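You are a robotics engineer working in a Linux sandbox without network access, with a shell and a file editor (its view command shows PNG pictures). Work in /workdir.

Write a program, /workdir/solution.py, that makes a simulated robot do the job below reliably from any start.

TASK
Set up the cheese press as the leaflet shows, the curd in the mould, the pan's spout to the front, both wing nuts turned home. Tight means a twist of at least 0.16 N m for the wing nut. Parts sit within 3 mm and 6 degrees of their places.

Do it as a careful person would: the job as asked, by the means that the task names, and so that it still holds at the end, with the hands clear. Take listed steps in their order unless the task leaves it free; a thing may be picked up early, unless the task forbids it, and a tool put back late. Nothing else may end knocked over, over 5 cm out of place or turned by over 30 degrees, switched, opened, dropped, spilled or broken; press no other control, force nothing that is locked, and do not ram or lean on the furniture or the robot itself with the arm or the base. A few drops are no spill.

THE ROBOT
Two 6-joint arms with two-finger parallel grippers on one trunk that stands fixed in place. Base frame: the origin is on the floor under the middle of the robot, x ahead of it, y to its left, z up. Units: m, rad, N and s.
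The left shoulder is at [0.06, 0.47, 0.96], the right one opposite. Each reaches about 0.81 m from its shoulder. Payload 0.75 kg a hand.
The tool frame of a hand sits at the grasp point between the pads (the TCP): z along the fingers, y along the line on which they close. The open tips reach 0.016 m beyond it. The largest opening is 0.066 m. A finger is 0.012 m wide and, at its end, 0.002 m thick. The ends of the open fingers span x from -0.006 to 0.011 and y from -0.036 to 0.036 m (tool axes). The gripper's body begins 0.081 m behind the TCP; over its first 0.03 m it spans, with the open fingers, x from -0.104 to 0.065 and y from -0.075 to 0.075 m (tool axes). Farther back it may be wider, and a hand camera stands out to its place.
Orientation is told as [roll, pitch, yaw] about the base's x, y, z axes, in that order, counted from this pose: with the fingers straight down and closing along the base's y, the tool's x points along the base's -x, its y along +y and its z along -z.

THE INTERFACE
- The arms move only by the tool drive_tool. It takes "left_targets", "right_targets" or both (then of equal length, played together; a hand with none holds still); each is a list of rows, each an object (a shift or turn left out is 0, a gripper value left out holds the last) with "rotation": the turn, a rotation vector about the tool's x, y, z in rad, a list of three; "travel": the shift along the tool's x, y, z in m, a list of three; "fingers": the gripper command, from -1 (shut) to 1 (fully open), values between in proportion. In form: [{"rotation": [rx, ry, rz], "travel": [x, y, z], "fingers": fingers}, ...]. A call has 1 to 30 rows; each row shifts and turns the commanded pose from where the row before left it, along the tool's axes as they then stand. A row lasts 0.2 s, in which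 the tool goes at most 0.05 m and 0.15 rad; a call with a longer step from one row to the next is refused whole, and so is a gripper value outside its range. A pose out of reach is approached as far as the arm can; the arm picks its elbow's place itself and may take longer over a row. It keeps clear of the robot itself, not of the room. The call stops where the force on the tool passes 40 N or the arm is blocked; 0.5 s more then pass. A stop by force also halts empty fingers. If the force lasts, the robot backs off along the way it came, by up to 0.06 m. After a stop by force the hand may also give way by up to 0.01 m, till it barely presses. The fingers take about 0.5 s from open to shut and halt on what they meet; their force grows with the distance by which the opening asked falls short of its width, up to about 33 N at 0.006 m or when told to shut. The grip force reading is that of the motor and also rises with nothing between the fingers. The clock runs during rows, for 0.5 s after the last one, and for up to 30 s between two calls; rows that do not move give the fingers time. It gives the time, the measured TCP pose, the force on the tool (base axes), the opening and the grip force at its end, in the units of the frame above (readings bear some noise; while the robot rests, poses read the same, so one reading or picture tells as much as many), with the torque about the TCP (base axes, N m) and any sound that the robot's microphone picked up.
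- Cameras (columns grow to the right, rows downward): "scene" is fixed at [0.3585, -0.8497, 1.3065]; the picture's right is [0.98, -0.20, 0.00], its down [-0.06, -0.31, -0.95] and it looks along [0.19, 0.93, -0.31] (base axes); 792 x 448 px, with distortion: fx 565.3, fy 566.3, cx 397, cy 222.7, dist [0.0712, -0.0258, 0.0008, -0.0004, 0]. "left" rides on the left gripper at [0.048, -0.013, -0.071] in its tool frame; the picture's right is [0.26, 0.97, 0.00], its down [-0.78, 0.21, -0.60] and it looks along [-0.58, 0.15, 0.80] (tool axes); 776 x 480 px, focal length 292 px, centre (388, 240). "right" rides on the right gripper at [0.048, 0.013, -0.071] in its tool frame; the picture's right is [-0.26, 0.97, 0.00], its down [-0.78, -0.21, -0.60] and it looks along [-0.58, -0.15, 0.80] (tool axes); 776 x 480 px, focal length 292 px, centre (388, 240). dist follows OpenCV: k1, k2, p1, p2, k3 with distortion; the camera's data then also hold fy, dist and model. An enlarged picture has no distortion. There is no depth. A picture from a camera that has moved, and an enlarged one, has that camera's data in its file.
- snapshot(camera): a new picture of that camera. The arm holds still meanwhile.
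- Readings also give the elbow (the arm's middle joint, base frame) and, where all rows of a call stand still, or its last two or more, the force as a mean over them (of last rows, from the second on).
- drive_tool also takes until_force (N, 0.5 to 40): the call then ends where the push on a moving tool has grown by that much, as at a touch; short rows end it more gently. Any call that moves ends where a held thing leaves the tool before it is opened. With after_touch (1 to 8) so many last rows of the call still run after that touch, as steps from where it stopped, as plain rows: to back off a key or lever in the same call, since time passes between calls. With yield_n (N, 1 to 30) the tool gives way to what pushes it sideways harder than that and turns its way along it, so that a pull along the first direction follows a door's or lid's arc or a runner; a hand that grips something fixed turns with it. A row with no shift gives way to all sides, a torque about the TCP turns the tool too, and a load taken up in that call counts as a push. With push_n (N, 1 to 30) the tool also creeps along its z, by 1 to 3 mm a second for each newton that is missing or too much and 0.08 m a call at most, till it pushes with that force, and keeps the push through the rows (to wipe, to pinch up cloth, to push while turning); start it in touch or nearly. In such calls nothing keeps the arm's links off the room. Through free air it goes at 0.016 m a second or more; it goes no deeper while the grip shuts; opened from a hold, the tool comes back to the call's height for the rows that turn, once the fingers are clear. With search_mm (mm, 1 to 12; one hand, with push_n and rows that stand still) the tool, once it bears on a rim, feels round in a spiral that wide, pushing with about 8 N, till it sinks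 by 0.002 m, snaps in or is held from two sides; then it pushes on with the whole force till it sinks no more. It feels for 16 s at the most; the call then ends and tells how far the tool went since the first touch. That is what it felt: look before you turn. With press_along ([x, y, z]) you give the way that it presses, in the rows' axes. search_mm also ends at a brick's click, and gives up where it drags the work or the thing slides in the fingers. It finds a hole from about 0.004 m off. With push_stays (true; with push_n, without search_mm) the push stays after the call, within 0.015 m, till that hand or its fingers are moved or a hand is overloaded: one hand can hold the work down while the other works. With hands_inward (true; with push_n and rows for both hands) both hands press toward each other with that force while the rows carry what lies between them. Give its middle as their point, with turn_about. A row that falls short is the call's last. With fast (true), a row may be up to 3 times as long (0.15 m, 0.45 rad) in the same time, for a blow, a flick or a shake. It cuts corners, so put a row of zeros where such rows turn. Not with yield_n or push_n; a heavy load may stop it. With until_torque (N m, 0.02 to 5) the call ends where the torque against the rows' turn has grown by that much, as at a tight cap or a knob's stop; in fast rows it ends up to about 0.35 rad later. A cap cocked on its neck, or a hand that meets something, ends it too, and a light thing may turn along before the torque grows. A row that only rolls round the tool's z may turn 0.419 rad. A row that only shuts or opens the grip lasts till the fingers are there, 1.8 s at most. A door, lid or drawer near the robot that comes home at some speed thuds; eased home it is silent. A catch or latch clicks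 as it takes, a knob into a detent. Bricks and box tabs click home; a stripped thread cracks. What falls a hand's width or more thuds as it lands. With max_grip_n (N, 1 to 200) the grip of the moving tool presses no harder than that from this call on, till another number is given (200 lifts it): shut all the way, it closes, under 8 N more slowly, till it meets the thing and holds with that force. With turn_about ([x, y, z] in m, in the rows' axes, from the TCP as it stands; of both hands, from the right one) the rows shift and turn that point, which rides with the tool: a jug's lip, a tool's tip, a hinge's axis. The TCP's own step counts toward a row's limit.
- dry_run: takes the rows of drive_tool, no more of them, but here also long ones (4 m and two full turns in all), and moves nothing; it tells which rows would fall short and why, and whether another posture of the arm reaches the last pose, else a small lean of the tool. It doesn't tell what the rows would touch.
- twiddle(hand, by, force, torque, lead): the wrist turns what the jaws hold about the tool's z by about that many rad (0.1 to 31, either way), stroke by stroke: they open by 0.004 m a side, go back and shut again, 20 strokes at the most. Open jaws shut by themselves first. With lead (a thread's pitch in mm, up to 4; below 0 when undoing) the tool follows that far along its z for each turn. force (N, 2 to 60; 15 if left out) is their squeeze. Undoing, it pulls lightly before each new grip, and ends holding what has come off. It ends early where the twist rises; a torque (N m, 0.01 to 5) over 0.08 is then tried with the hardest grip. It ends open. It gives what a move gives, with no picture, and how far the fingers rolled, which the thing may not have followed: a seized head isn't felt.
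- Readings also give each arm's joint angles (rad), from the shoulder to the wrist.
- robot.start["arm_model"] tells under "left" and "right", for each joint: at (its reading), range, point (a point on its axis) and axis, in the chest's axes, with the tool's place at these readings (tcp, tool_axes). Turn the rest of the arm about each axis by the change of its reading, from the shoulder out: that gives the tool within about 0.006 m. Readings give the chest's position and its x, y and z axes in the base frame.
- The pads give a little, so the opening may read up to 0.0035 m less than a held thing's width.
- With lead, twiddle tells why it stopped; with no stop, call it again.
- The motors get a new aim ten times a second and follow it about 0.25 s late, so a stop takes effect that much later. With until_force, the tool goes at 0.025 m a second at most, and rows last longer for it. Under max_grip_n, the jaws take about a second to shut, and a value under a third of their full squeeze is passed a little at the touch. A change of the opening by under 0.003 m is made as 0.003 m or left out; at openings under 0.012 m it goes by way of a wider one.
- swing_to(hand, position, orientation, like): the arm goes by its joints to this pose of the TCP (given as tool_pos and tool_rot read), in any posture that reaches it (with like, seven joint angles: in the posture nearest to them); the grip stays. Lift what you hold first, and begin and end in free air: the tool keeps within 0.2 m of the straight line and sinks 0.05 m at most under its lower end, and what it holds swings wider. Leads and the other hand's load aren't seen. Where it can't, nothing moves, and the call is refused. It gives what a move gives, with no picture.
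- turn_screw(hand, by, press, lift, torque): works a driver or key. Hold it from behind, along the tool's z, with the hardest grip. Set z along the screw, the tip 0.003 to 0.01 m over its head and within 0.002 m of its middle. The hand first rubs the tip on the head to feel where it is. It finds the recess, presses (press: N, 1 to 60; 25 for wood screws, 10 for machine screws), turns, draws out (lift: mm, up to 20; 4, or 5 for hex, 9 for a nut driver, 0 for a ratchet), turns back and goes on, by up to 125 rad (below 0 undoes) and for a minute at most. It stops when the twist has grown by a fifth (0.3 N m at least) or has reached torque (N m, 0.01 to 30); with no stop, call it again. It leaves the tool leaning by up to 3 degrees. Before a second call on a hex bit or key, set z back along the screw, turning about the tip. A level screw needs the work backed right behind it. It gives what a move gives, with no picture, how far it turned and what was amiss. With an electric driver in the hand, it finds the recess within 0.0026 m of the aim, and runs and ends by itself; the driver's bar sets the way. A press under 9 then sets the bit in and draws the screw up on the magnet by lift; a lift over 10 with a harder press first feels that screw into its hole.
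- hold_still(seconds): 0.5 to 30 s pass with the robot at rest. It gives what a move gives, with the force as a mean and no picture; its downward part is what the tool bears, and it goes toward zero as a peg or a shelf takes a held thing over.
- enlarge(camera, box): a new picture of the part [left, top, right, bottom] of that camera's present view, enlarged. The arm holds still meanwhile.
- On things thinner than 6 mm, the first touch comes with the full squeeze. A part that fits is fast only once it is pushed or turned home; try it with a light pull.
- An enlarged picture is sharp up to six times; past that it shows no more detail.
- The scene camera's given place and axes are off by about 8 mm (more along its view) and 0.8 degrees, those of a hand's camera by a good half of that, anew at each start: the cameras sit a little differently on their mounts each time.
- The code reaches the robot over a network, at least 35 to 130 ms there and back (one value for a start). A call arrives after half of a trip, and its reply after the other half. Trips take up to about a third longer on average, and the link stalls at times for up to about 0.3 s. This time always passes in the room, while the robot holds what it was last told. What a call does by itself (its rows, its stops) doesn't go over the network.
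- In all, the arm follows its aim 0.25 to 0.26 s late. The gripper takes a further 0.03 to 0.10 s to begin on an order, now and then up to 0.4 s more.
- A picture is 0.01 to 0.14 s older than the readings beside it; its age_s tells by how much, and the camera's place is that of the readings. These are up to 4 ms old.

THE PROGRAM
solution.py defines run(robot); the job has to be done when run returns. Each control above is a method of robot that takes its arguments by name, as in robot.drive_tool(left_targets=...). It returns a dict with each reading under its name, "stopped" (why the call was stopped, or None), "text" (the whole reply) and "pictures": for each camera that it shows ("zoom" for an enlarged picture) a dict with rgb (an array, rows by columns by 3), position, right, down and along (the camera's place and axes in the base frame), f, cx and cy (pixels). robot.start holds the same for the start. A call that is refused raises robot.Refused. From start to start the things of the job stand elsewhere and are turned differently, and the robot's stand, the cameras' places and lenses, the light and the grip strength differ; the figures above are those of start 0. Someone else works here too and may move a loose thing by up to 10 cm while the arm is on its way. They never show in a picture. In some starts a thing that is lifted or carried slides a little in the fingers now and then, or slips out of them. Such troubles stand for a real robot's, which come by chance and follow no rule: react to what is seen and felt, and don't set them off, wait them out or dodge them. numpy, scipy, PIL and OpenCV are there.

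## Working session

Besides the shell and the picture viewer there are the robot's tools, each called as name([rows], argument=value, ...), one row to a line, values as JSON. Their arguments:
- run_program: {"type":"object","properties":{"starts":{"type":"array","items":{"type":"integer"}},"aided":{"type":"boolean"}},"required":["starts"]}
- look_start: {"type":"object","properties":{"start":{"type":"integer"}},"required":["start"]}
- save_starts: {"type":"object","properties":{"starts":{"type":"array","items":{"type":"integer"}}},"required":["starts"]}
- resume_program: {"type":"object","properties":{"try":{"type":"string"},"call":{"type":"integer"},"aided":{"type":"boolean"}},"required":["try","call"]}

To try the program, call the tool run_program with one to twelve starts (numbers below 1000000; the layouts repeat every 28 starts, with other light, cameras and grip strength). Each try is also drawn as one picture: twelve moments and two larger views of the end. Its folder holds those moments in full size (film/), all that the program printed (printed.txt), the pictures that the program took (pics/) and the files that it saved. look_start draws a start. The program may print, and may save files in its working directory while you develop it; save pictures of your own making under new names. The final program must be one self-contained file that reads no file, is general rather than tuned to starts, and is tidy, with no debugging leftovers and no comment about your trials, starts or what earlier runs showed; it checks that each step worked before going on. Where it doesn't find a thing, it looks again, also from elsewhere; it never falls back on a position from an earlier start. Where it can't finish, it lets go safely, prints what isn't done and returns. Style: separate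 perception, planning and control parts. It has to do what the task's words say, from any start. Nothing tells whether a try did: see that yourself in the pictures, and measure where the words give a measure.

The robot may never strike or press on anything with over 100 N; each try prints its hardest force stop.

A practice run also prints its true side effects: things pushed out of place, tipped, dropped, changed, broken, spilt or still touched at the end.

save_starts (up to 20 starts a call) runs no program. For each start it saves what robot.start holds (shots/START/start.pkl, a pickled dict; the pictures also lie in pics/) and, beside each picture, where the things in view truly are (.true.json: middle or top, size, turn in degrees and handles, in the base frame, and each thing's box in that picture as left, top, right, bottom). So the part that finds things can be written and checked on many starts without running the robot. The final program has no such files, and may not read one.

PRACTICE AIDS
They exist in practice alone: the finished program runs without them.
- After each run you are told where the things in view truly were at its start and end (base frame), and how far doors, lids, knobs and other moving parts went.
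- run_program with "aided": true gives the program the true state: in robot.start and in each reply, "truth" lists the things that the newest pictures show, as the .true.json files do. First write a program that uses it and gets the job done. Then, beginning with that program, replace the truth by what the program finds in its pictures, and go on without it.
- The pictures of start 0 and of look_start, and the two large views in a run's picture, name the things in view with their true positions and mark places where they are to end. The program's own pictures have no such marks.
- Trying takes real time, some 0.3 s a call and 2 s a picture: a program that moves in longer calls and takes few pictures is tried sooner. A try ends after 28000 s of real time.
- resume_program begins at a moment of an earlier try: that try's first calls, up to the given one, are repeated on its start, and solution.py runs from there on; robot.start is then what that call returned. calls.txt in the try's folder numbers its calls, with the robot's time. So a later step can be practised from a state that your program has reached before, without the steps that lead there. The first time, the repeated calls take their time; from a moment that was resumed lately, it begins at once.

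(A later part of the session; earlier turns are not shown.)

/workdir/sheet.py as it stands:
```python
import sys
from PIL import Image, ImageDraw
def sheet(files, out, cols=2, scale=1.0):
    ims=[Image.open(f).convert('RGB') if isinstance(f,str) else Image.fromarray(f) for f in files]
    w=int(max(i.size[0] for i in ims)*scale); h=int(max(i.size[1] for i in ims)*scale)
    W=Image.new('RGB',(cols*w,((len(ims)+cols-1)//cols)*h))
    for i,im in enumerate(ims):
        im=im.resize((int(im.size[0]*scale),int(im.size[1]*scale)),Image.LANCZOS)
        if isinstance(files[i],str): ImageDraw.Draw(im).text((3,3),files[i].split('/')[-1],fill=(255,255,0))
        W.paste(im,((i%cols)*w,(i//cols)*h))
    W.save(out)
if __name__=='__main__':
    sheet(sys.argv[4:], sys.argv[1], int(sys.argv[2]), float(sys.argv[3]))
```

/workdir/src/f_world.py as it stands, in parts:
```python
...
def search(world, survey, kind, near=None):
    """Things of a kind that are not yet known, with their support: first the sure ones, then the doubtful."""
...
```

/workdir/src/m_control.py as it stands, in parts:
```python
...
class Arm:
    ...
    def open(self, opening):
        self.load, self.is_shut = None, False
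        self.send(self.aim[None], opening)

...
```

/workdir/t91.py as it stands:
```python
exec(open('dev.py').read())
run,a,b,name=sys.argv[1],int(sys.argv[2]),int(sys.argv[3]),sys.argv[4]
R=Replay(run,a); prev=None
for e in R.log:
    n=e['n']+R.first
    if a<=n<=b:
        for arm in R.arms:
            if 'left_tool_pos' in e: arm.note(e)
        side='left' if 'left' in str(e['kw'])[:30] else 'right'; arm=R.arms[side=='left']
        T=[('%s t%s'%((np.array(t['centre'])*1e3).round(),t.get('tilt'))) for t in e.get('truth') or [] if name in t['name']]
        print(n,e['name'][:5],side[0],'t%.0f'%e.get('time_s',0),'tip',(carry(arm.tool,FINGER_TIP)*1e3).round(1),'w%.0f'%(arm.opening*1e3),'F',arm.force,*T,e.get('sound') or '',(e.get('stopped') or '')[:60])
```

```bash
cd /workdir && sed -i "s/'F',arm.force,/'F',e.get(side+'_force'),/" t91.py && python3 t91.py 035_start41 437 465 "spring washer" | cut -c1-230; python3 sheet.py /tmp/a.jpg 3 0.6 runs/035_start41/fit184.jpg runs/035_start41/fit185.jpg runs/035_start41/fit186.jpg runs/035_start41/fit187.jpg runs/035_start41/fit188.jpg runs/035_start41/fit190.jpg
```

```text
437 enlar l t0 tip [ 406.9  260.4 1168.8] w42 F None [ 416.  245. 1129.] t0 [ 510. -280.  935.] t0  
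438 drive l t713 tip [ 203.2  498.9 1152.6] w42 F [2.4, -1.1, 3.0] [ 416.  245. 1129.] t0 [ 510. -280.  935.] t0  
439 drive r t716 tip [ 526.8 -312.5  958.5] w42 F [-3.6, 0.6, 3.0] [ 416.  245. 1129.] t0 [ 510. -280.  935.] t0  
440 enlar r t0 tip [ 526.8 -312.5  958.5] w42 F None [ 416.  245. 1129.] t0 [ 510. -280.  935.] t0  
441 drive r t719 tip [ 520.  -290.5  945.5] w42 F [13.4, -0.6, -1.9] [ 416.  245. 1129.] t0 [ 510. -280.  935.] t0  
442 enlar r t0 tip [ 520.  -290.5  945.5] w42 F None [ 416.  245. 1129.] t0 [ 510. -280.  935.] t0  
443 drive r t720 tip [ 515.9 -274.3  939.3] w42 F [13.1, 0.7, -2.3] [ 416.  245. 1129.] t0 [ 510. -280.  935.] t0  
444 drive r t721 tip [ 516.3 -276.9  939.5] w42 F [9.9, 0.6, -1.5] [ 416.  245. 1129.] t0 [ 510. -280.  935.] t0  
445 drive r t722 tip [ 515.7 -276.3  937.4] w42 F [-9.1, 0.4, 0.9] [ 416.  245. 1129.] t0 [ 510. -280.  935.] t0  
446 drive r t724 tip [ 516.  -275.5  937.8] w26 F [-1.1, 0.4, -0.3] [ 416.  245. 1129.] t0 [ 509. -276.  936.] t0  stopped in row 4 (right hand): the held thing left the tool;
447 drive r t725 tip [ 515.9 -275.6  937.8] w66 F [-0.4, -0.2, 0.0] [ 416.  245. 1129.] t0 [ 509. -276.  935.] t0  
448 swing r t726 tip [ 515.7 -275.6  938. ] w66 F [-2.8, 0.0, -0.7] [ 416.  245. 1129.] t0 [ 509. -276.  935.] t0  
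449 drive r t730 tip [ 202.1 -498.9 1153.3] w66 F [2.6, 0.4, 4.8] [ 416.  245. 1129.] t0 [ 509. -276.  935.] t0  
450 drive r t732 tip [ 201.2 -499.3 1152.5] w42 F [1.9, -0.3, 4.8] [ 416.  245. 1129.] t0 [ 509. -276.  935.] t0  
451 drive r t735 tip [ 526.2 -313.4  959.5] w42 F [2.3, -0.1, 2.8] [ 416.  245. 1129.] t0 [ 509. -276.  935.] t0  
452 enlar r t0 tip [ 526.2 -313.4  959.5] w42 F None [ 416.  245. 1129.] t0 [ 509. -276.  935.] t0  
453 drive r t737 tip [ 518.3 -286.3  946.1] w42 F [13.7, -0.5, -2.2] [ 416.  245. 1129.] t0 [ 509. -276.  935.] t0  
454 enlar r t0 tip [ 518.3 -286.3  946.1] w42 F None [ 416.  245. 1129.] t0 [ 509. -276.  935.] t0  
455 drive r t738 tip [ 514.2 -271.2  939. ] w42 F [12.2, 0.0, -1.8] [ 416.  245. 1129.] t0 [ 509. -276.  935.] t0  
456 drive r t739 tip [ 517.3 -273.4  940.6] w42 F [4.1, -0.3, -4.4] [ 416.  245. 1129.] t0 [ 509. -276.  935.] t0  
457 drive r t740 tip [ 514.  -271.9  939.3] w42 F [13.6, 0.5, -1.7] [ 416.  245. 1129.] t0 [ 509. -276.  935.] t0  
458 drive r t741 tip [ 514.9 -272.7  938.7] w42 F [-8.7, -0.6, 0.8] [ 416.  245. 1129.] t0 [ 509. -276.  935.] t0  
459 drive r t742 tip [ 515.1 -272.1  936.1] w42 F [-5.7, 0.0, 1.2] [ 416.  245. 1129.] t0 [ 509. -276.  935.] t0  
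460 drive r t744 tip [ 514.9 -272.   935.8] w38 F [-3.5, 0.0, 1.2] [ 416.  245. 1129.] t0 [ 509. -276.  935.] t0  
461 drive r t745 tip [ 515.  -271.9  936. ] w37 F [-3.1, 0.7, 2.4] [ 416.  245. 1129.] t0 [ 509. -276.  935.] t0  
462 drive r t747 tip [ 515.  -271.8  936.3] w42 F [-2.5, 1.8, 0.8] [ 416.  245. 1129.] t0 [ 509. -276.  935.] t0  
463 drive r t749 tip [ 526.3 -310.7  957.8] w42 F [-11.0, 0.8, -0.4] [ 416.  245. 1129.] t0 [ 509. -276.  935.] t0  
464 drive r t752 tip [ 451.6 -289.1 1086.8] w42 F [9.2, 4.7, 4.7] [ 416.  245. 1129.] t0 [ 509. -276.  935.] t0  
465 drive r t753 tip [ 451.5 -289.  1087. ] w66 F [7.9, 3.5, 2.1] [ 416.  245. 1129.] t0 [ 509. -276.  935.] t0  
```

View /tmp/a.jpg

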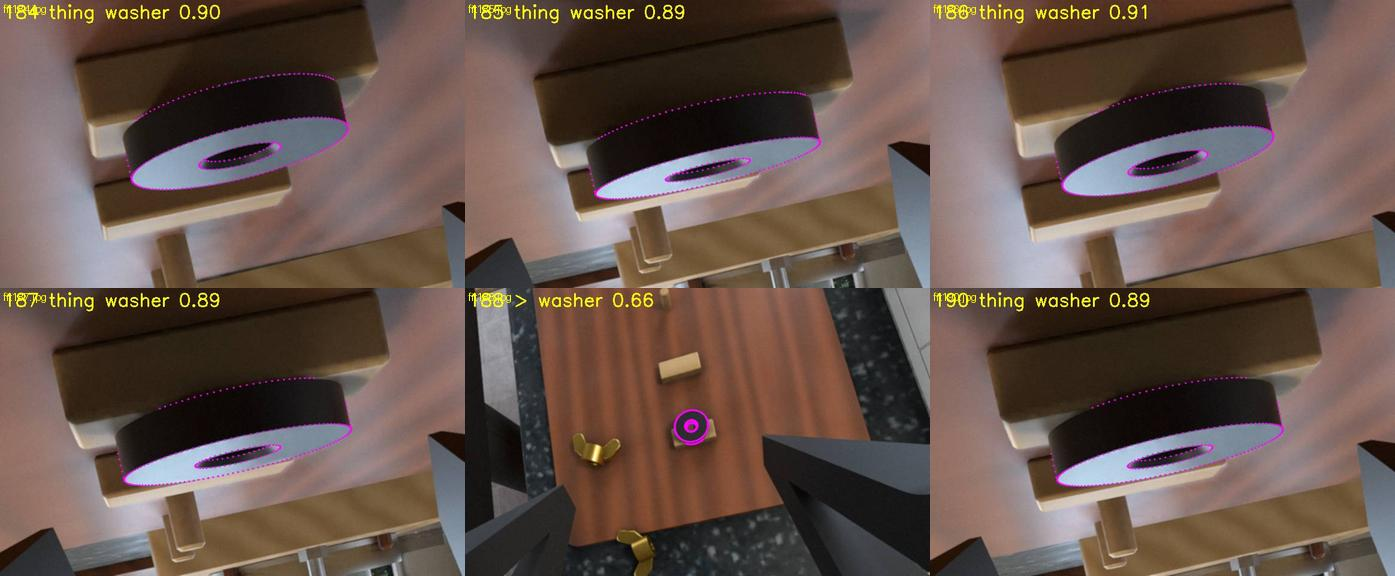

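```bash
cd /workdir && for r in runs/034_* runs/035_*; do python3 - $r <<'EOF'
import sys,re
L=open(sys.argv[1]+'/log.txt').read().split('\n')
for i,l in enumerate(L):
    if re.search(r' take  washer',l):
        out=[]
        for m in L[i+1:i+12]:
            if 'shut ->' in m: out.append(m.split('shut -> ')[1].split()[0])
            if '!! take' in m: out.append('FAIL '+m.split('take ')[1][:7]); break
            if ' load ' in m: out.append('ok '+m.split('sup ')[1]); break
        print(sys.argv[1][5:],l.split()[0],re.search(r'<(.*?) at',l)[1],re.search(r'(c[\d.]+)',l.split('<')[1])[1],*out)
EOF
done
```

```text
034_start12 #505 right lean 29 az 0 c0.0 25.5 ok 0.93 d [-0.03 -0.12  0.38] [-0.2  0.   0.1]
034_start12 #531 right lean 49 az -30 c0.9 26.9 ok 0.91 d [ 0.28 -0.14 -0.4 ] [-0.4  0.2  0.5]
034_start16 #439 right lean 49 az -59 c1.1 25.0 ok 0.93 d [-1.8   0.17  1.84] [ 0.4  0.2 -0.5]
034_start16 #470 right lean 39 az 0 c0.0 25.0 ok 0.92 d [-0.26  0.11 -0.36] [-0.3 -0.   0.3]
034_start16 #490 left lean 50 az -24 c1.0 25.0 ok 0.93 d [-0.77 -0.18  0.61] [-0.1  0.1  0.1]
034_start17 #421 right lean 39 az -15 c0.2 26.4 ok 0.92 d [-0.16 -0.06  0.33] [-0.9  0.4  0.7]
034_start17 #446 right lean 60 az -254 c1.1 26.4 ok 0.92 d [ 0.04 -0.08 -0.13] [-0.1  0.2  0.1]
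034_start18 #440 right lean 49 az 0 c0.1 25.7 ok 0.67 d [1.05 0.12 0.54] [-1.8  7.2  2.2]
034_start18 #471 right lean 39 az 0 c0.0 25.1 ok 0.96 d [-1.77 -0.16 -0.4 ] [ 0.1 -0.5 -0.1]
034_start18 #487 left lean 30 az -11 c1.0 25.1 ok 0.92 d [-1.61 -0.02 -0.75] [ 2.2 -0.7 -1.3]
034_start19 #471 right lean 39 az 0 c0.2 24.8 ok 0.94 d [-1.26 -0.36  1.01] [ 0.6 -0.3 -0.5]
034_start19 #488 left lean 49 az -7 c1.0 0.0 FAIL Lost th
034_start20 #446 right lean 50 az -224 c0.4 25.0 ok 0.86 d [-0.01 -0.4  -0.66] [-0.   0.1  0.1]
034_start20 #473 right lean 9 az 14 c0.1 26.7 ok 0.91 d [ 0.22 -0.32  0.26] [ 0.3 -0.2 -0. ]
034_start20 #488 left lean 49 az -42 c0.8 26.7 ok 0.94 d [-0.4  -0.07  0.23] [ 0. -0. -0.]
034_start21 #392 right lean 49 az -14 c0.5 26.0 ok 0.93 d [0.12 0.22 0.38] [ 0.2 -0.1 -0.2]
034_start21 #417 right lean 39 az -15 c0.1 25.9 ok 0.95 d [-0.42  0.32  0.22] [-0.3  0.2  0.3]
034_start21 #434 left lean 40 az -30 c1.0 26.6 ok 0.94 d [-0.43 -0.25 -0.51] [ 0.  -0.1 -0. ]
035_start28 #367 right lean 39 az 0 c0.2 25.1 ok 0.94 d [-0.6   0.16  0.2 ] [ 0.4 -0.  -0.3]
035_start28 #384 left lean 30 az -20 c1.0 FAIL Lost th
035_start28 #398 right lean 30 az 44 c1.3 25.7 25.1 ok 0.86 d [-0.83  0.32  0.89] [-0.  0.  0.]
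035_start28 #418 left lean 50 az -34 c1.0 25.7 25.1 ok 0.96 d [-2.44 -0.07  2.68] [-0.   0.1  0. ]
035_start28 #449 right lean 60 az -269 c1.1 25.0 ok 0.87 d [0.45 0.15 0.64] [ 0.1  3.8 -0.2]
035_start30 #414 right lean 39 az 0 c0.1 24.8 ok 0.95 d [-1.39  0.06  0.41] [-0.1 -0.2  0.1]
035_start30 #430 left lean 40 az -23 c1.0 27.3 26.5 ok 0.94 d [-0.19 -0.22  0.23] [ 0.  0. -0.]
035_start30 #460 right lean 50 az -224 c0.5 24.8 ok 0.87 d [-0.21  0.06 -0.41] [-0.4  0.   0.4]
035_start33 #377 right lean 39 az 0 c0.1 24.9 ok 0.96 d [ 0.64 -0.11 -0.81] [ 1.2  0.3 -1.1]
035_start33 #394 left lean 30 az 0 c1.8 25.5 24.9 ok 0.32 d [-1.4  -0.94 -1.13] [-0.3 -7.4  0.2]
035_start33 #429 right lean 60 az -254 c1.1 FAIL Stopped
035_start33 #438 right lean 60 az -254 c1.1 38.1 36.9 FAIL Lost th
035_start33 #458 right lean 60 az -254 c1.1 37.5 FAIL Stopped
035_start33 #468 right lean 60 az -255 c1.0 25.5 24.9 ok 0.96 d [ 0.18 -0.11  0.51] [-0.  -0.   0.1]
035_start35 #381 right lean 49 az 44 c0.5 25.2 ok 0.92 d [-0.22  0.    0.02] [ 0.2  0.2 -0.3]
035_start35 #408 right lean 29 az 0 c0.0 25.2 ok 0.93 d [-0.79  0.03  0.09] [-0.5 -0.1  0.3]
035_start37 #396 right lean 29 az 29 c0.2 26.5 ok 0.90 d [-0.38  0.09 -0.04] [-0.4 -0.5  0.3]
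035_start37 #412 left lean 40 az -25 c1.0 25.7 25.0 ok 0.93 d [-2.81 -0.07  1.79] [ 0.6 -0.2 -0.5]
035_start37 #441 right lean 60 az -254 c1.1 25.7 25.0 ok 0.96 d [-1.07  0.24  1.84] [ 0.4  1.1 -0.7]
035_start41 #392 right lean 39 az 0 c0.0 24.9 ok 0.95 d [-0.15 -0.08  0.6 ] [ 0.5  0.  -0.4]
035_start41 #410 left lean 30 az -40 c1.0 27.1 26.6 ok 0.87 d [ 0.64 -0.21 -0.03] [ 0.   0.3 -0. ]
035_start41 #437 right lean 60 az -254 c1.1 FAIL Stopped
035_start41 #447 right lean 60 az -255 c1.1 37.6 36.7 FAIL Lost th
035_start41 #470 right lean 59 az -255 c1.1 37.5 36.7 FAIL Lost th
035_start41 #488 right lean 59 az -255 c1.1 37.6 36.9 FAIL Lost th
035_start41 #507 right lean 59 az -255 c1.1 37.2 FAIL Stopped
035_start41 #517 right lean 60 az -254 c1.1 25.6 25.0 ok 0.93 d [-0.35 -0.01  0.62] [-0.1 -0.   0.2]
```

```bash
cd /workdir && sed -n 412,437p runs/035_start37/log.txt | cut -c1-170; python3 t91.py 035_start37 497 511 "wing nut" | cut -c1-200
```

```text
#484 t840 r1898    settle 2 [ 0.28 -1.03  0.81]
#485 t841 r1900    shut -> 44.7 F [1.9, -8.4, -0.1]
#487 t843 r1904    fit222 load nut v1 sup 0.85 d [-1.72 -1.78 -0.02] [ 0.4  0.1 -0.2]
#487 t843 r1905    fit223 load nut v1 sup 0.80 d [-1.7   0.09 -0.07] [-6.8  0.  -4.9]
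#487 t843 r1905   plan_transfer -> [<left lean 60 az -19 at [ 508.  175. 1141.] c0.0 FINAL>] 0s
#487 t843 r1905   run left nut off [-151.5 -319.6 -183.2]
#489 t848 r1914    fit224 load nut v1 sup 0.72 d [-1.71 -1.77  0.01] [-0.1  0.3 -0.5]
#489 t848 r1914    fit225 load nut v1 sup 0.72 d [ 0.02 -0.01 -0.  ] [-0.8  0.2 -0.3]
#491 t850 r1920    fit226 load nut v1 sup 0.72 d [-1.66 -1.61 -0.04] [-0.2  0.5  0.1]
#491 t850 r1920    fit227 s press v2 sup 0.57 d [ 1.78 -0.33  0.13] [-0.   0.  -0.3]
#496 t857 r1932    settle 4 [0.37 0.02 0.33]
#497 t857 r1933    fit228 load nut v1 sup 0.77 d [-1.75 -1.77  0.14] [-0.1  0.1 -0.4]
#497 t857 r1933    fit229 s press v3 sup 0.55 d [ 0.32 -0.   -0.2 ] [-0.  0.  0.]
#497 t857 r1933    HOVER [ 0.2 -0.2] TRUE (0 -2) z238 t0 y59
#499 t859 r1941    fit230 load nut v1 sup 0.83 d [-1.69 -1.82 -0.14] [-0.   1.5 -0.8]
#501 t862 r1950    FEEL 3s [-1.8  1.6 -5.3]
#503 t865 r1954    check_seat left nut off [0. 0. 0.]
#504 t865 r1956     fit231 on_guide nut v1 sup 0.17 d [-2.43 -2.48 -0.62] [-2.2 -3.7  1.8]
#504 t865 r1956     fit232 on_guide nut v1 sup 0.32 d [-1.7 -1.4  0.9] [ 0.8 11.7 -0.2]
#504 t865 r1956     fit233 on_guide nut v1 sup 0.32 d [-1.48 -0.05  3.48] [-1.8  4.3  1.6]
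#511 t883 r1980     fit234 on_guide nut v2 sup 0.13 d [-0.41  2.58 -2.94] [-1.1 -0.8 -2.8]
#511 t883 r1980     fit235 on_guide nut v2 sup 0.08 d [ 1.42 -1.16  3.06] [-0.3  0.1 -2.4]
#511 t883 r1981     fit236 on_guide nut v2 sup 0.10 d [-1.04  0.08 -0.64] [-4.7 -0.6 -5.1]
#511 t883 r1981     !! check_seat Lost the nut was lost from sight
#511 t883 r1981    !! run Lost the nut was lost from sight
#511 t883 r1981   !! fit Lost the nut was lost from sight
497 enlar l t0 tip [ 513.1  172.9 1171.6] w45 F None [ 517.  161. 1165.] t0 [ 337. -317.  934.] t90  
498 drive l t859 tip [ 513.5  171.3 1167.8] w44 F [5.5, -5.7, 9.5] [ 517.  160. 1162.] t0 [ 337. -317.  934.] t90  
499 enlar l t0 tip [ 513.5  171.3 1167.8] w44 F None [ 517.  160. 1162.] t0 [ 337. -317.  934.] t90  
500 drive l t861 tip [ 511.7  173.2 1162.2] w0 F [-4.8, 3.7, -5.5] [586.  98. 941.] t113 [ 337. -317.  934.] t90  stopped in row 3 (left hand): the held thing left the tool; 
501 swing l t862 tip [ 511.6  173.  1162.3] w0 F [0.0, -1.3, -0.6] [555.  51. 924.] t90 [ 337. -317.  934.] t90  
502 drive l t863 tip [ 511.5  173.3 1162.1] w60 F [0.4, -1.9, 0.1] [555.  51. 924.] t90 [ 337. -317.  934.] t90  
503 drive l t865 tip [ 474.8  186.6 1185.2] w60 F [7.1, -6.3, 4.5] [555.  51. 924.] t90 [ 337. -317.  934.] t90  
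504 enlar l t0 tip [ 474.8  186.6 1185.2] w60 F None [555.  51. 924.] t90 [ 337. -317.  934.] t90  
505 drive l t870 tip [ 201.8  499.5 1152.2] w60 F [0.3, -1.0, 1.4] [555.  51. 924.] t90 [ 337. -317.  934.] t90  
506 drive r t874 tip [ 395.9   37.2 1210.1] w66 F [-4.0, -9.8, -6.3] [555.  51. 924.] t90 [ 337. -317.  934.] t90  
507 enlar r t0 tip [ 395.9   37.2 1210.1] w66 F None [555.  51. 924.] t90 [ 337. -317.  934.] t90  
508 drive r t879 tip [ 202.9 -498.5 1153.4] w66 F [2.8, 0.9, 4.9] [555.  51. 924.] t90 [ 337. -317.  934.] t90  
509 drive l t882 tip [ 414.5  293.2 1251.8] w60 F [-6.4, 2.3, -7.0] [555.  51. 924.] t90 [ 337. -317.  934.] t90  
510 drive l t883 tip [ 414.6  292.7 1252.6] w66 F [-5.6, 2.1, -6.9] [555.  51. 924.] t90 [ 337. -317.  934.] t90  
511 enlar l t0 tip [ 414.6  292.7 1252.6] w66 F None [555.  51. 924.] t90 [ 337. -317.  934.] t90  
```

```bash
cd /workdir && python3 sheet.py /tmp/a.jpg 3 0.6 runs/035_start37/fit222.jpg runs/035_start37/fit223.jpg runs/035_start37/fit224.jpg runs/035_start37/fit228.jpg runs/035_start37/fit229.jpg runs/035_start37/fit230.jpg; grep -h -A3 -E 'HOVER' runs/035_start*/log.txt | grep -E 'HOVER|FEEL' | awk '{$2="";$3="";print}' | grep -E 'z23[0-9]|z24[0-9]|FEEL' | head -70
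```

```text
#300   HOVER [0.1 0.1] TRUE (1 0) z238 t0 y0
#333   HOVER [-0.2 0.3] TRUE (4 -0) z242 t0 y71
#336   FEEL 11s [ -4.6 -0.4 -68.6]
#362   HOVER [ 0.5 -0.6] TRUE (1 -2) z244 t2 y67
#442   HOVER [0.5 0.4] TRUE (1 -0) z243 t0 y-59
#466   HOVER [ 0.2 -0.7] TRUE (1 -1) z240 t0 y-31
#512   HOVER [ 0.1 -0.4] TRUE (1 -1) z238 t1 y15
#540   HOVER [-0.2 -0.4] TRUE (1 -1) z240 t0 y59
#335   HOVER [-0.2 0. ] TRUE (0 0) z240 t0 y0
#371   HOVER [0.4 0.5] TRUE (2 0) z243 t0 y25
#398   HOVER [-0.2 0.4] TRUE (-0 -0) z244 t2 y-90
#409   HOVER [0.4 0.6] TRUE (1 -1) z244 t1 y-90
#453   HOVER [-0.3 -0.3] TRUE (1 0) z239 t0 y44
#477   HOVER [-0.3 -0.4] TRUE (0 -0) z239 t0 y-76
#521   HOVER [-0.7 0.2] TRUE (1 1) z242 t0 y-46
#566   HOVER [0.2 0. ] TRUE (-1 -0) z239 t1 y59
#310   HOVER [ 0.3 -0.1] TRUE (0 0) z239 t0 y-1
#344   HOVER [ 0. -0.1] TRUE (-1 1) z242 t1 y26
#372   HOVER [-0.1 -0. ] TRUE (-1 0) z238 t1 y78
#422   HOVER [-0.4 -0.6] TRUE (-1 -0) z239 t0 y44
#490   HOVER [ 0.3 -0.7] TRUE (-0 0) z239 t0 y-46
#538   HOVER [0.3 0.2] TRUE (0 2) z239 t0 y75
#567   HOVER [0.5 0.5] TRUE (1 1) z240 t0 y45
#319   HOVER [-0. 0.3] TRUE (0 1) z239 t0 y0
#351   HOVER [-0.6 0.1] TRUE (-1 2) z243 t0 y-5
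#376   HOVER [-0.1 0.2] TRUE (-0 0) z244 t0 y-75
#401   HOVER [-0.5 -0.3] TRUE (-1 1) z237 t1 y17
#426   HOVER [ 0. -0.2] TRUE (-0 1) z238 t0 y61
#452   HOVER [ 0.1 -0.3] TRUE (0 2) z239 t0 y58
#475   HOVER [ 0.4 -0.6] TRUE (1 0) z239 t0 y60
#326   HOVER [-0.1 0.3] TRUE (0 -1) z239 t0 y0
#365   HOVER [-0.2 -0.5] TRUE (-1 -1) z243 t0 y34
#390   HOVER [-0.1 -0. ] TRUE (4 -2) z241 t0 y-44
#393   FEEL 19s [ -0.7 3. -68.3]
#434   HOVER [0.2 0.1] TRUE (-1 1) z239 t0 y31
#462   HOVER [0.4 0.2] TRUE (4 -2) z240 t1 y46
#466   FEEL 10s [ -2.1 4.6 -28.7]
#497   HOVER [ 0.2 -0.2] TRUE (0 -2) z238 t0 y59
#501   FEEL 3s [-1.8 1.6 -5.3]
#321   HOVER [0.1 0.4] TRUE (1 -1) z238 t0 y0
#325   FEEL 26s [ 2.2 3.8 -57.9]
#352   HOVER [0.3 0.3] TRUE (2 -1) z244 t1 y88
#363   HOVER [ 0.3 -0. ] TRUE (2 -1) z241 t1 y88
#387   HOVER [-0. 0.1] TRUE (0 -1) z242 t1 y-8
#430   HOVER [ 0.2 -0.1] TRUE (2 -1) z240 t0 y14
#541   HOVER [ 0.3 -0.1] TRUE (2 -2) z239 t0 y-45
#588   HOVER [ 0. -0.6] TRUE (1 -1) z239 t0 y-29
#614   HOVER [-0.3 0.3] TRUE (0 -1) z238 t0 y15
#618   FEEL 6s [ 0.1 0.8 -8.1]
```

View /tmp/a.jpg

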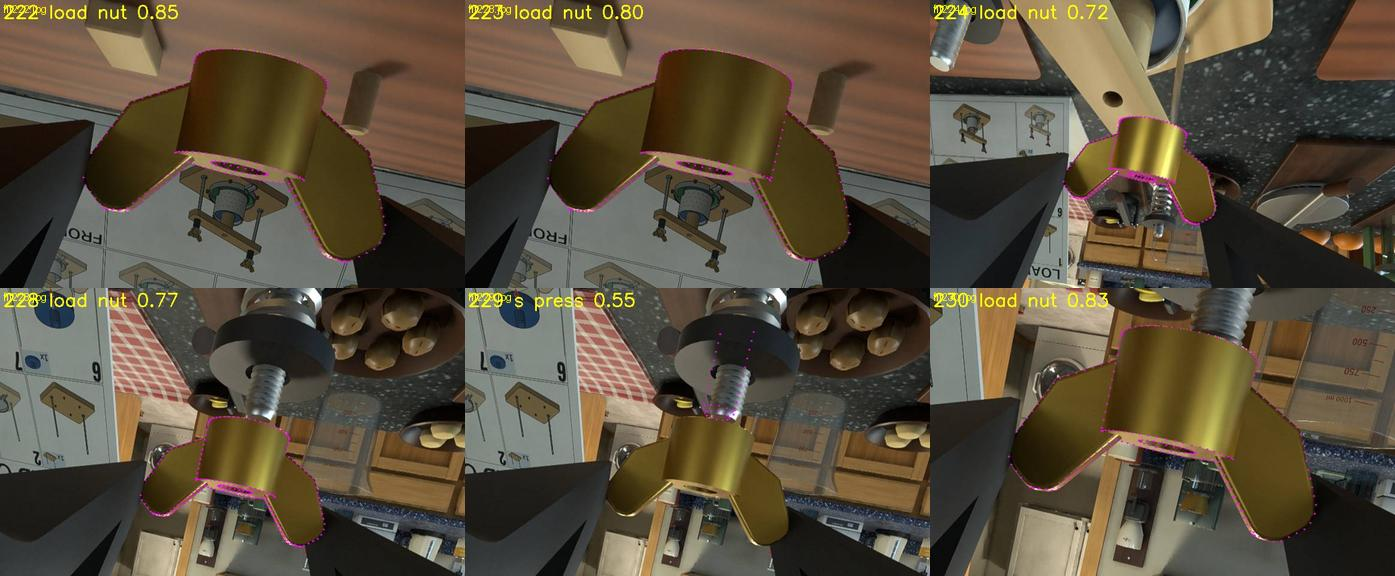

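```bash
cd /workdir && cat src/c_vision.py | sed -n 1,241p
```

```text
# ======================================================================================
# PERCEPTION
# ======================================================================================

class View:
    """A picture and the pose of the camera that took it."""

    def __init__(self, picture, pose):
        self.rgb = np.ascontiguousarray(picture["rgb"], np.uint8)
        self.focal, self.centre = picture["f"], np.array([picture["cx"], picture["cy"]]) - PIXEL_CENTRE
        self.size = np.array(self.rgb.shape[1::-1])
        self.pose = pose
        self.blockers = []

    @property
    def eye(self):
        return place_of(self.pose)

    def seen_from(self, frame):
        """The same picture with another frame for its world."""
        view = copy.copy(self)
        view.pose = invert(frame) @ self.pose
        view.blockers = [(shape, invert(frame) @ pose) for shape, pose in self.blockers]
        return view

    def behind(self, *bodies):
        view = copy.copy(self)
        view.blockers = [*self.blockers, *bodies]
        return view

    def repainted(self, rgb):
        view = copy.copy(self)
        view.rgb = np.uint8(rgb)
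        return view

    def project(self, points):
        local = carry(invert(self.pose), points)
        depth = np.maximum(local[..., 2], 1e-3)
        return local[..., :2] / depth[..., None] * self.focal + self.centre, depth

    def frames(self, pixels, margin=2):
        return ((pixels >= margin) & (pixels < self.size - 1 - margin)).all(-1)

    def shows(self, points, bodies=()):
        """Which points lie in the picture with neither the fingers nor a body in front."""
        pixels, depth = self.project(points)
        shown = self.frames(pixels) & (depth > NEAREST_SHOWN)
        for shape, pose in itertools.chain(self.blockers, bodies):
            if shown.any():
                eye = carry(invert(pose), self.eye)
                rays = (points[shown] - self.eye) @ pose[:3, :3]
                shown[shown] = shape.entry(eye, rays) > 1 - 0.6 * MM / norm(rays, axis=1)
        return shown

    @functools.lru_cache(16)
    def blurred(self, level):
        return cv2.GaussianBlur(np.uint16(self.rgb) * 256, (0, 0), 0.7 * 2 ** (level / 2))

    def colours(self, pixels, blur=1.0):
        """The colours at a table of pixels."""
        picture = self.blurred(max(0, round(2 * math.log2(blur))))
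        return np.float32(cv2.remap(picture, np.float32(pixels), None, cv2.INTER_LINEAR, borderMode=cv2.BORDER_REPLICATE)) / 256


def blank_view(pose):
    """What a hand camera would frame from a pose."""
    return View({"rgb": np.zeros((*PICTURE_SIZE[::-1], 3), np.uint8), "f": FOCAL_LENGTH,
                 "cx": PICTURE_SIZE[0] / 2, "cy": PICTURE_SIZE[1] / 2}, pose)


TONES = np.float32([[0.2, 0.3, 0.1], [1.5, -1.5, 0], [0, 1.2, -1.2]]).T
PIXEL_CENTRE, NEAREST_SHOWN = 0.5, 0.04


def coil_pitch(view, pose):
    """The step from coil to coil of a spring in a picture, and the pixels to a millimetre there."""
    ends, depth = view.project(carry(pose, np.outer([0, SPRING.shape.high[2]], Z)))
    return (ends[1] - ends[0]) / 8, view.focal / depth.mean() * MM


def shows_coils(view, pose):
    pitch, scale = coil_pitch(view, pose)
    return max(8, 2.8 * scale) < norm(pitch) < 100


def coil_outline(view, pose):
    """A copy of a view in which the stripes of a spring's coils make up a solid cylinder."""
    pitch, scale = coil_pitch(view, pose)
    blur = max(0.7, 0.15 * scale)
    grey = np.log(cv2.GaussianBlur(np.float32(view.rgb).mean(2), (0, 0), blur) + 20)
    stripes = np.float32(abs(np.dstack(np.gradient(grey)[::-1]) @ unit(pitch)) * blur)
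    for operation, length in ((cv2.MORPH_CLOSE, 0.6), (cv2.MORPH_OPEN, 1.25)):
        half = np.int32(np.rint(length * pitch))
        line = cv2.line(np.zeros(2 * abs(half[::-1]) + 1, np.uint8), abs(half) - half, abs(half) + half, 1)
        stripes = cv2.morphologyEx(stripes, operation, line)
    return view.repainted(np.dstack([255 * stripes ** 2 / (stripes ** 2 + 0.01)] * 3))


def coil_rhythm(view, pose):
    """The share of the shading along a spring's near side that repeats from coil to coil."""
    eye = carry(invert(pose), view.eye)
    z, bearing = np.meshgrid(np.arange(6, 33, 0.25) * MM, np.arange(-50, 51, 10) * DEG + math.atan2(eye[1], eye[0]))
    radius = SPRING.shape.high[0]
    points = carry(pose, np.stack([radius * np.cos(bearing), radius * np.sin(bearing), z], -1))
    shown = view.shows(points.reshape(-1, 3)).reshape(*z.shape, 1)
    shades = np.log(view.colours(view.project(points)[0]) + 20)
    shades = (shades - shades.mean(1, keepdims=True)) * shown
    waves = np.exp(2j * math.pi * np.outer([1, 2], z[0]) / COIL_PITCH)
    return (2 * abs(waves @ shades) ** 2 / shown.sum(1, keepdims=True).clip(30)).sum() / (shades ** 2 + 0.05 ** 2).sum()


# ---- Fitting a shape's edges to pictures ----------------------------------------------

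@dataclass
class EdgeTrace:
    """Contrast across the expected edges of a body, sampled along their normals."""
    gain: np.ndarray
    stride: np.ndarray
    contrast: np.ndarray
    weight: np.ndarray

    SAMPLES = 9

    def peaks(self):
        """Where contrast peaks (in strides off the expected edge), and how strongly."""
        before, here, after = self.contrast[:, :-2], self.contrast[:, 1:-1], self.contrast[:, 2:]
        peak = (here > before) & (here >= after)
        offset = np.where(peak, 0.5 * (before - after) / np.minimum(before - 2 * here + after, -1e-9), 0)
        return np.arange(1 - self.SAMPLES, self.SAMPLES) + offset, peak * here ** 2 / (here ** 2 + 0.05 ** 2)


def visible_edges(view, shape, pose, others=(), step=None):
    eye = carry(invert(pose), view.eye)
    step = step or min(shape.radius / 20, max(0.1, norm(eye - shape.centre) - shape.radius) * 12 / view.focal)
    points, directions = shape.edges(eye, step)
    points, directions = carry(pose, points), directions @ pose[:3, :3].T
    shown = view.shows(points, [(shape, pose), *others])
    return points[shown], directions[shown]


def trace_edges(view, points, directions, pivot, reach):
    pixels, depth = view.project(points)
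    tangent = view.project(points + 0.1 * MM * directions)[0] - pixels
    weight = np.minimum(1, norm(tangent, axis=1) * depth / (0.1 * MM * view.focal))
    tangent = unit(tangent)
    normal = tangent[:, ::-1] * [1, -1]
    stride = max(0.7, reach * view.focal / np.median(depth) / (EdgeTrace.SAMPLES - 1))
    across = np.arange(-EdgeTrace.SAMPLES - 1, EdgeTrace.SAMPLES + 2) * stride
    table = pixels[:, None] + across[:, None] * normal[:, None]
    colours = np.array([view.colours(table + k * max(1.5, stride) * tangent[:, None], stride) for k in (-1, 0, 1)])
    left, middle, right = colours / np.exp(np.log(colours[1] + 20).mean(1, keepdims=True)) @ TONES
    mean = (left + middle + right) / 3
    contrast = norm(mean[:, 2:] - mean[:, :-2], axis=2) - 0.5 * norm(left - right, axis=2)[:, 1:-1]
    local = np.c_[normal * view.focal, -(normal * (pixels - view.centre)).sum(1)] / depth[:, None]
    pull = local @ view.pose[:3, :3].T / stride
    gain = np.c_[pull, np.cross(points - place_of(pivot), pull)].reshape(-1, 2, 3) @ pivot[:3, :3]
    return EdgeTrace(gain.reshape(-1, 6), stride * depth / view.focal, np.maximum(contrast, 0), weight)


def trace_body(views, shape, pose, pivot, reach, others=(), step=None):
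    traces = []
    for view in views:
        points, directions = visible_edges(view, shape, pose, others, step)
        if len(points) > 5:
            traces.append(vars(trace_edges(view, points, directions, pivot, reach)).values())
    return EdgeTrace(*joined(traces)) if traces else None


def matched_edges(trace, step, tolerance):
    """For each point the offset of the most likely edge, and the trust in it."""
    offsets, strength = trace.peaks()
    likelihood = strength * np.exp(-0.5 * ((offsets - (trace.gain @ step)[:, None]) / tolerance) ** 2)
    best = likelihood.argmax(1)[:, None]
    return np.take_along_axis(offsets, best, 1)[:, 0], np.take_along_axis(likelihood, best, 1)[:, 0] * trace.weight


def best_jump(trace, spread):
    """The one of many trial steps that lays the most edges on contrast."""
    limit = np.minimum(2.5 * spread, (trace.SAMPLES - 1) / np.maximum(np.percentile(abs(trace.gain), 90, axis=0), 1e-9))
    trials = np.random.default_rng(0).uniform(-1, 1, (1200, 6)) * limit
    trials[:400] *= np.linspace(0, 1, 400)[:, None]
    keep = slice(None, None, 1 + len(trace.gain) // 600)
    worth = np.pad(trace.contrast[keep] / (trace.contrast[keep] + 0.1) * trace.weight[keep, None], ((0, 0), (1, 1)))
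    column = np.clip(np.rint(trials @ trace.gain[keep].T) + trace.SAMPLES + 1, 0, worth.shape[1] - 1).astype(int)
    return trials[worth[np.arange(len(worth)), column].sum(1).argmax()]


def fit_pose(views, shape, pose, spread, reaches, pivot=None, others=()):
    """Moves a body until its edges lie on those in the pictures.

    The spread tells how far off the pose may be along and about the axes of the pivot; the reaches how
    far edges are looked for, round by round. Returns the pose and the share of edges that were found.
    """
    pivot = shift(carry(pose, shape.centre)) if pivot is None else pivot
    spread, held = np.maximum(spread, 1e-6), invert(pivot) @ pose
    total, support = np.zeros(6), 0.0
    coiled = [view for view in views if shape is SPRING.shape and shows_coils(view, pose)]
    views = [*[coil_outline(view, pose) for view in coiled], *views]
    for number, reach in enumerate(reaches):
        moved = pivot @ nudge(total)
        trace = trace_body(views, shape, moved @ held, moved, reach, others)
        if trace is None:
            return pose, 0.0
        step = best_jump(trace, spread) if number == 0 else np.zeros(6)
        for tolerance in (2.5, 2.0, 1.5, 1.2, 1.0):
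            offset, trust = matched_edges(trace, step, tolerance)
            weighted = trace.gain.T * trust * min(60 / len(trust), 0.4)
            step = np.linalg.solve(weighted @ trace.gain + np.diag(spread ** -2), weighted @ offset - total / spread ** 2)
        total = difference(pivot, moved @ nudge(step))
        support = matched_edges(trace, step, 1.2)[1].sum() / trace.weight.sum()
    fitted = pivot @ nudge(total) @ held
    if coiled:
        support = 0.7 * support + np.mean([coil_rhythm(view, fitted) for view in coiled])
    return fitted @ turn(Z, -difference(pose, fitted)[5] * shape.is_round), support


def best_shift(views, pose, others):
    """The bar's long edges still fit after it was pushed along its length; this finds where its holes and ends are."""
    shifts, scores = np.arange(-55, 56) * 2 * MM, []
    for shifted in pose @ shift(np.outer(shifts, X)):
        trace = trace_body(views, BAR.shape, shifted, shifted, 8 * MM, others, 2 * MM)
        across = trace and (trace.gain[:, 0] * trace.stride) ** 2
        scores.append(matched_edges(trace, np.zeros(6), 1.2)[1] @ across / (trace.weight @ across + 10) if trace else 0)
    return pose @ shift(shifts[(scores + 0.15 * (shifts == 0)).argmax()] * X)


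def seek_pose(views, shape, pose, spread, reaches, pivot=None, others=()):
    """Like fit_pose; where that finds few edges, it is tried again from guesses round the first."""
    best = fit_pose(views, shape, pose, spread, reaches, pivot, others)
    if best[1] < 0.5 and reaches[0] > 5 * MM:
        pivot = shift(carry(pose, shape.centre)) if pivot is None else pivot
        for step in np.random.default_rng(0).choice([-1.5, 0, 1.5], (8, 6)) * spread:
            guess = pivot @ nudge(step) @ invert(pivot)
            other = fit_pose(views, shape, guess @ pose, spread, reaches, guess @ pivot, others)
            best = other if other[1] > best[1] + 0.04 else best
    if shape is BAR.shape:
        other = fit_pose(views, shape, best_shift(views, best[0], others), spread / 3, reaches[-3:], pivot, others)
        best = other if other[1] > best[1] + 0.02 else best
    return best
```

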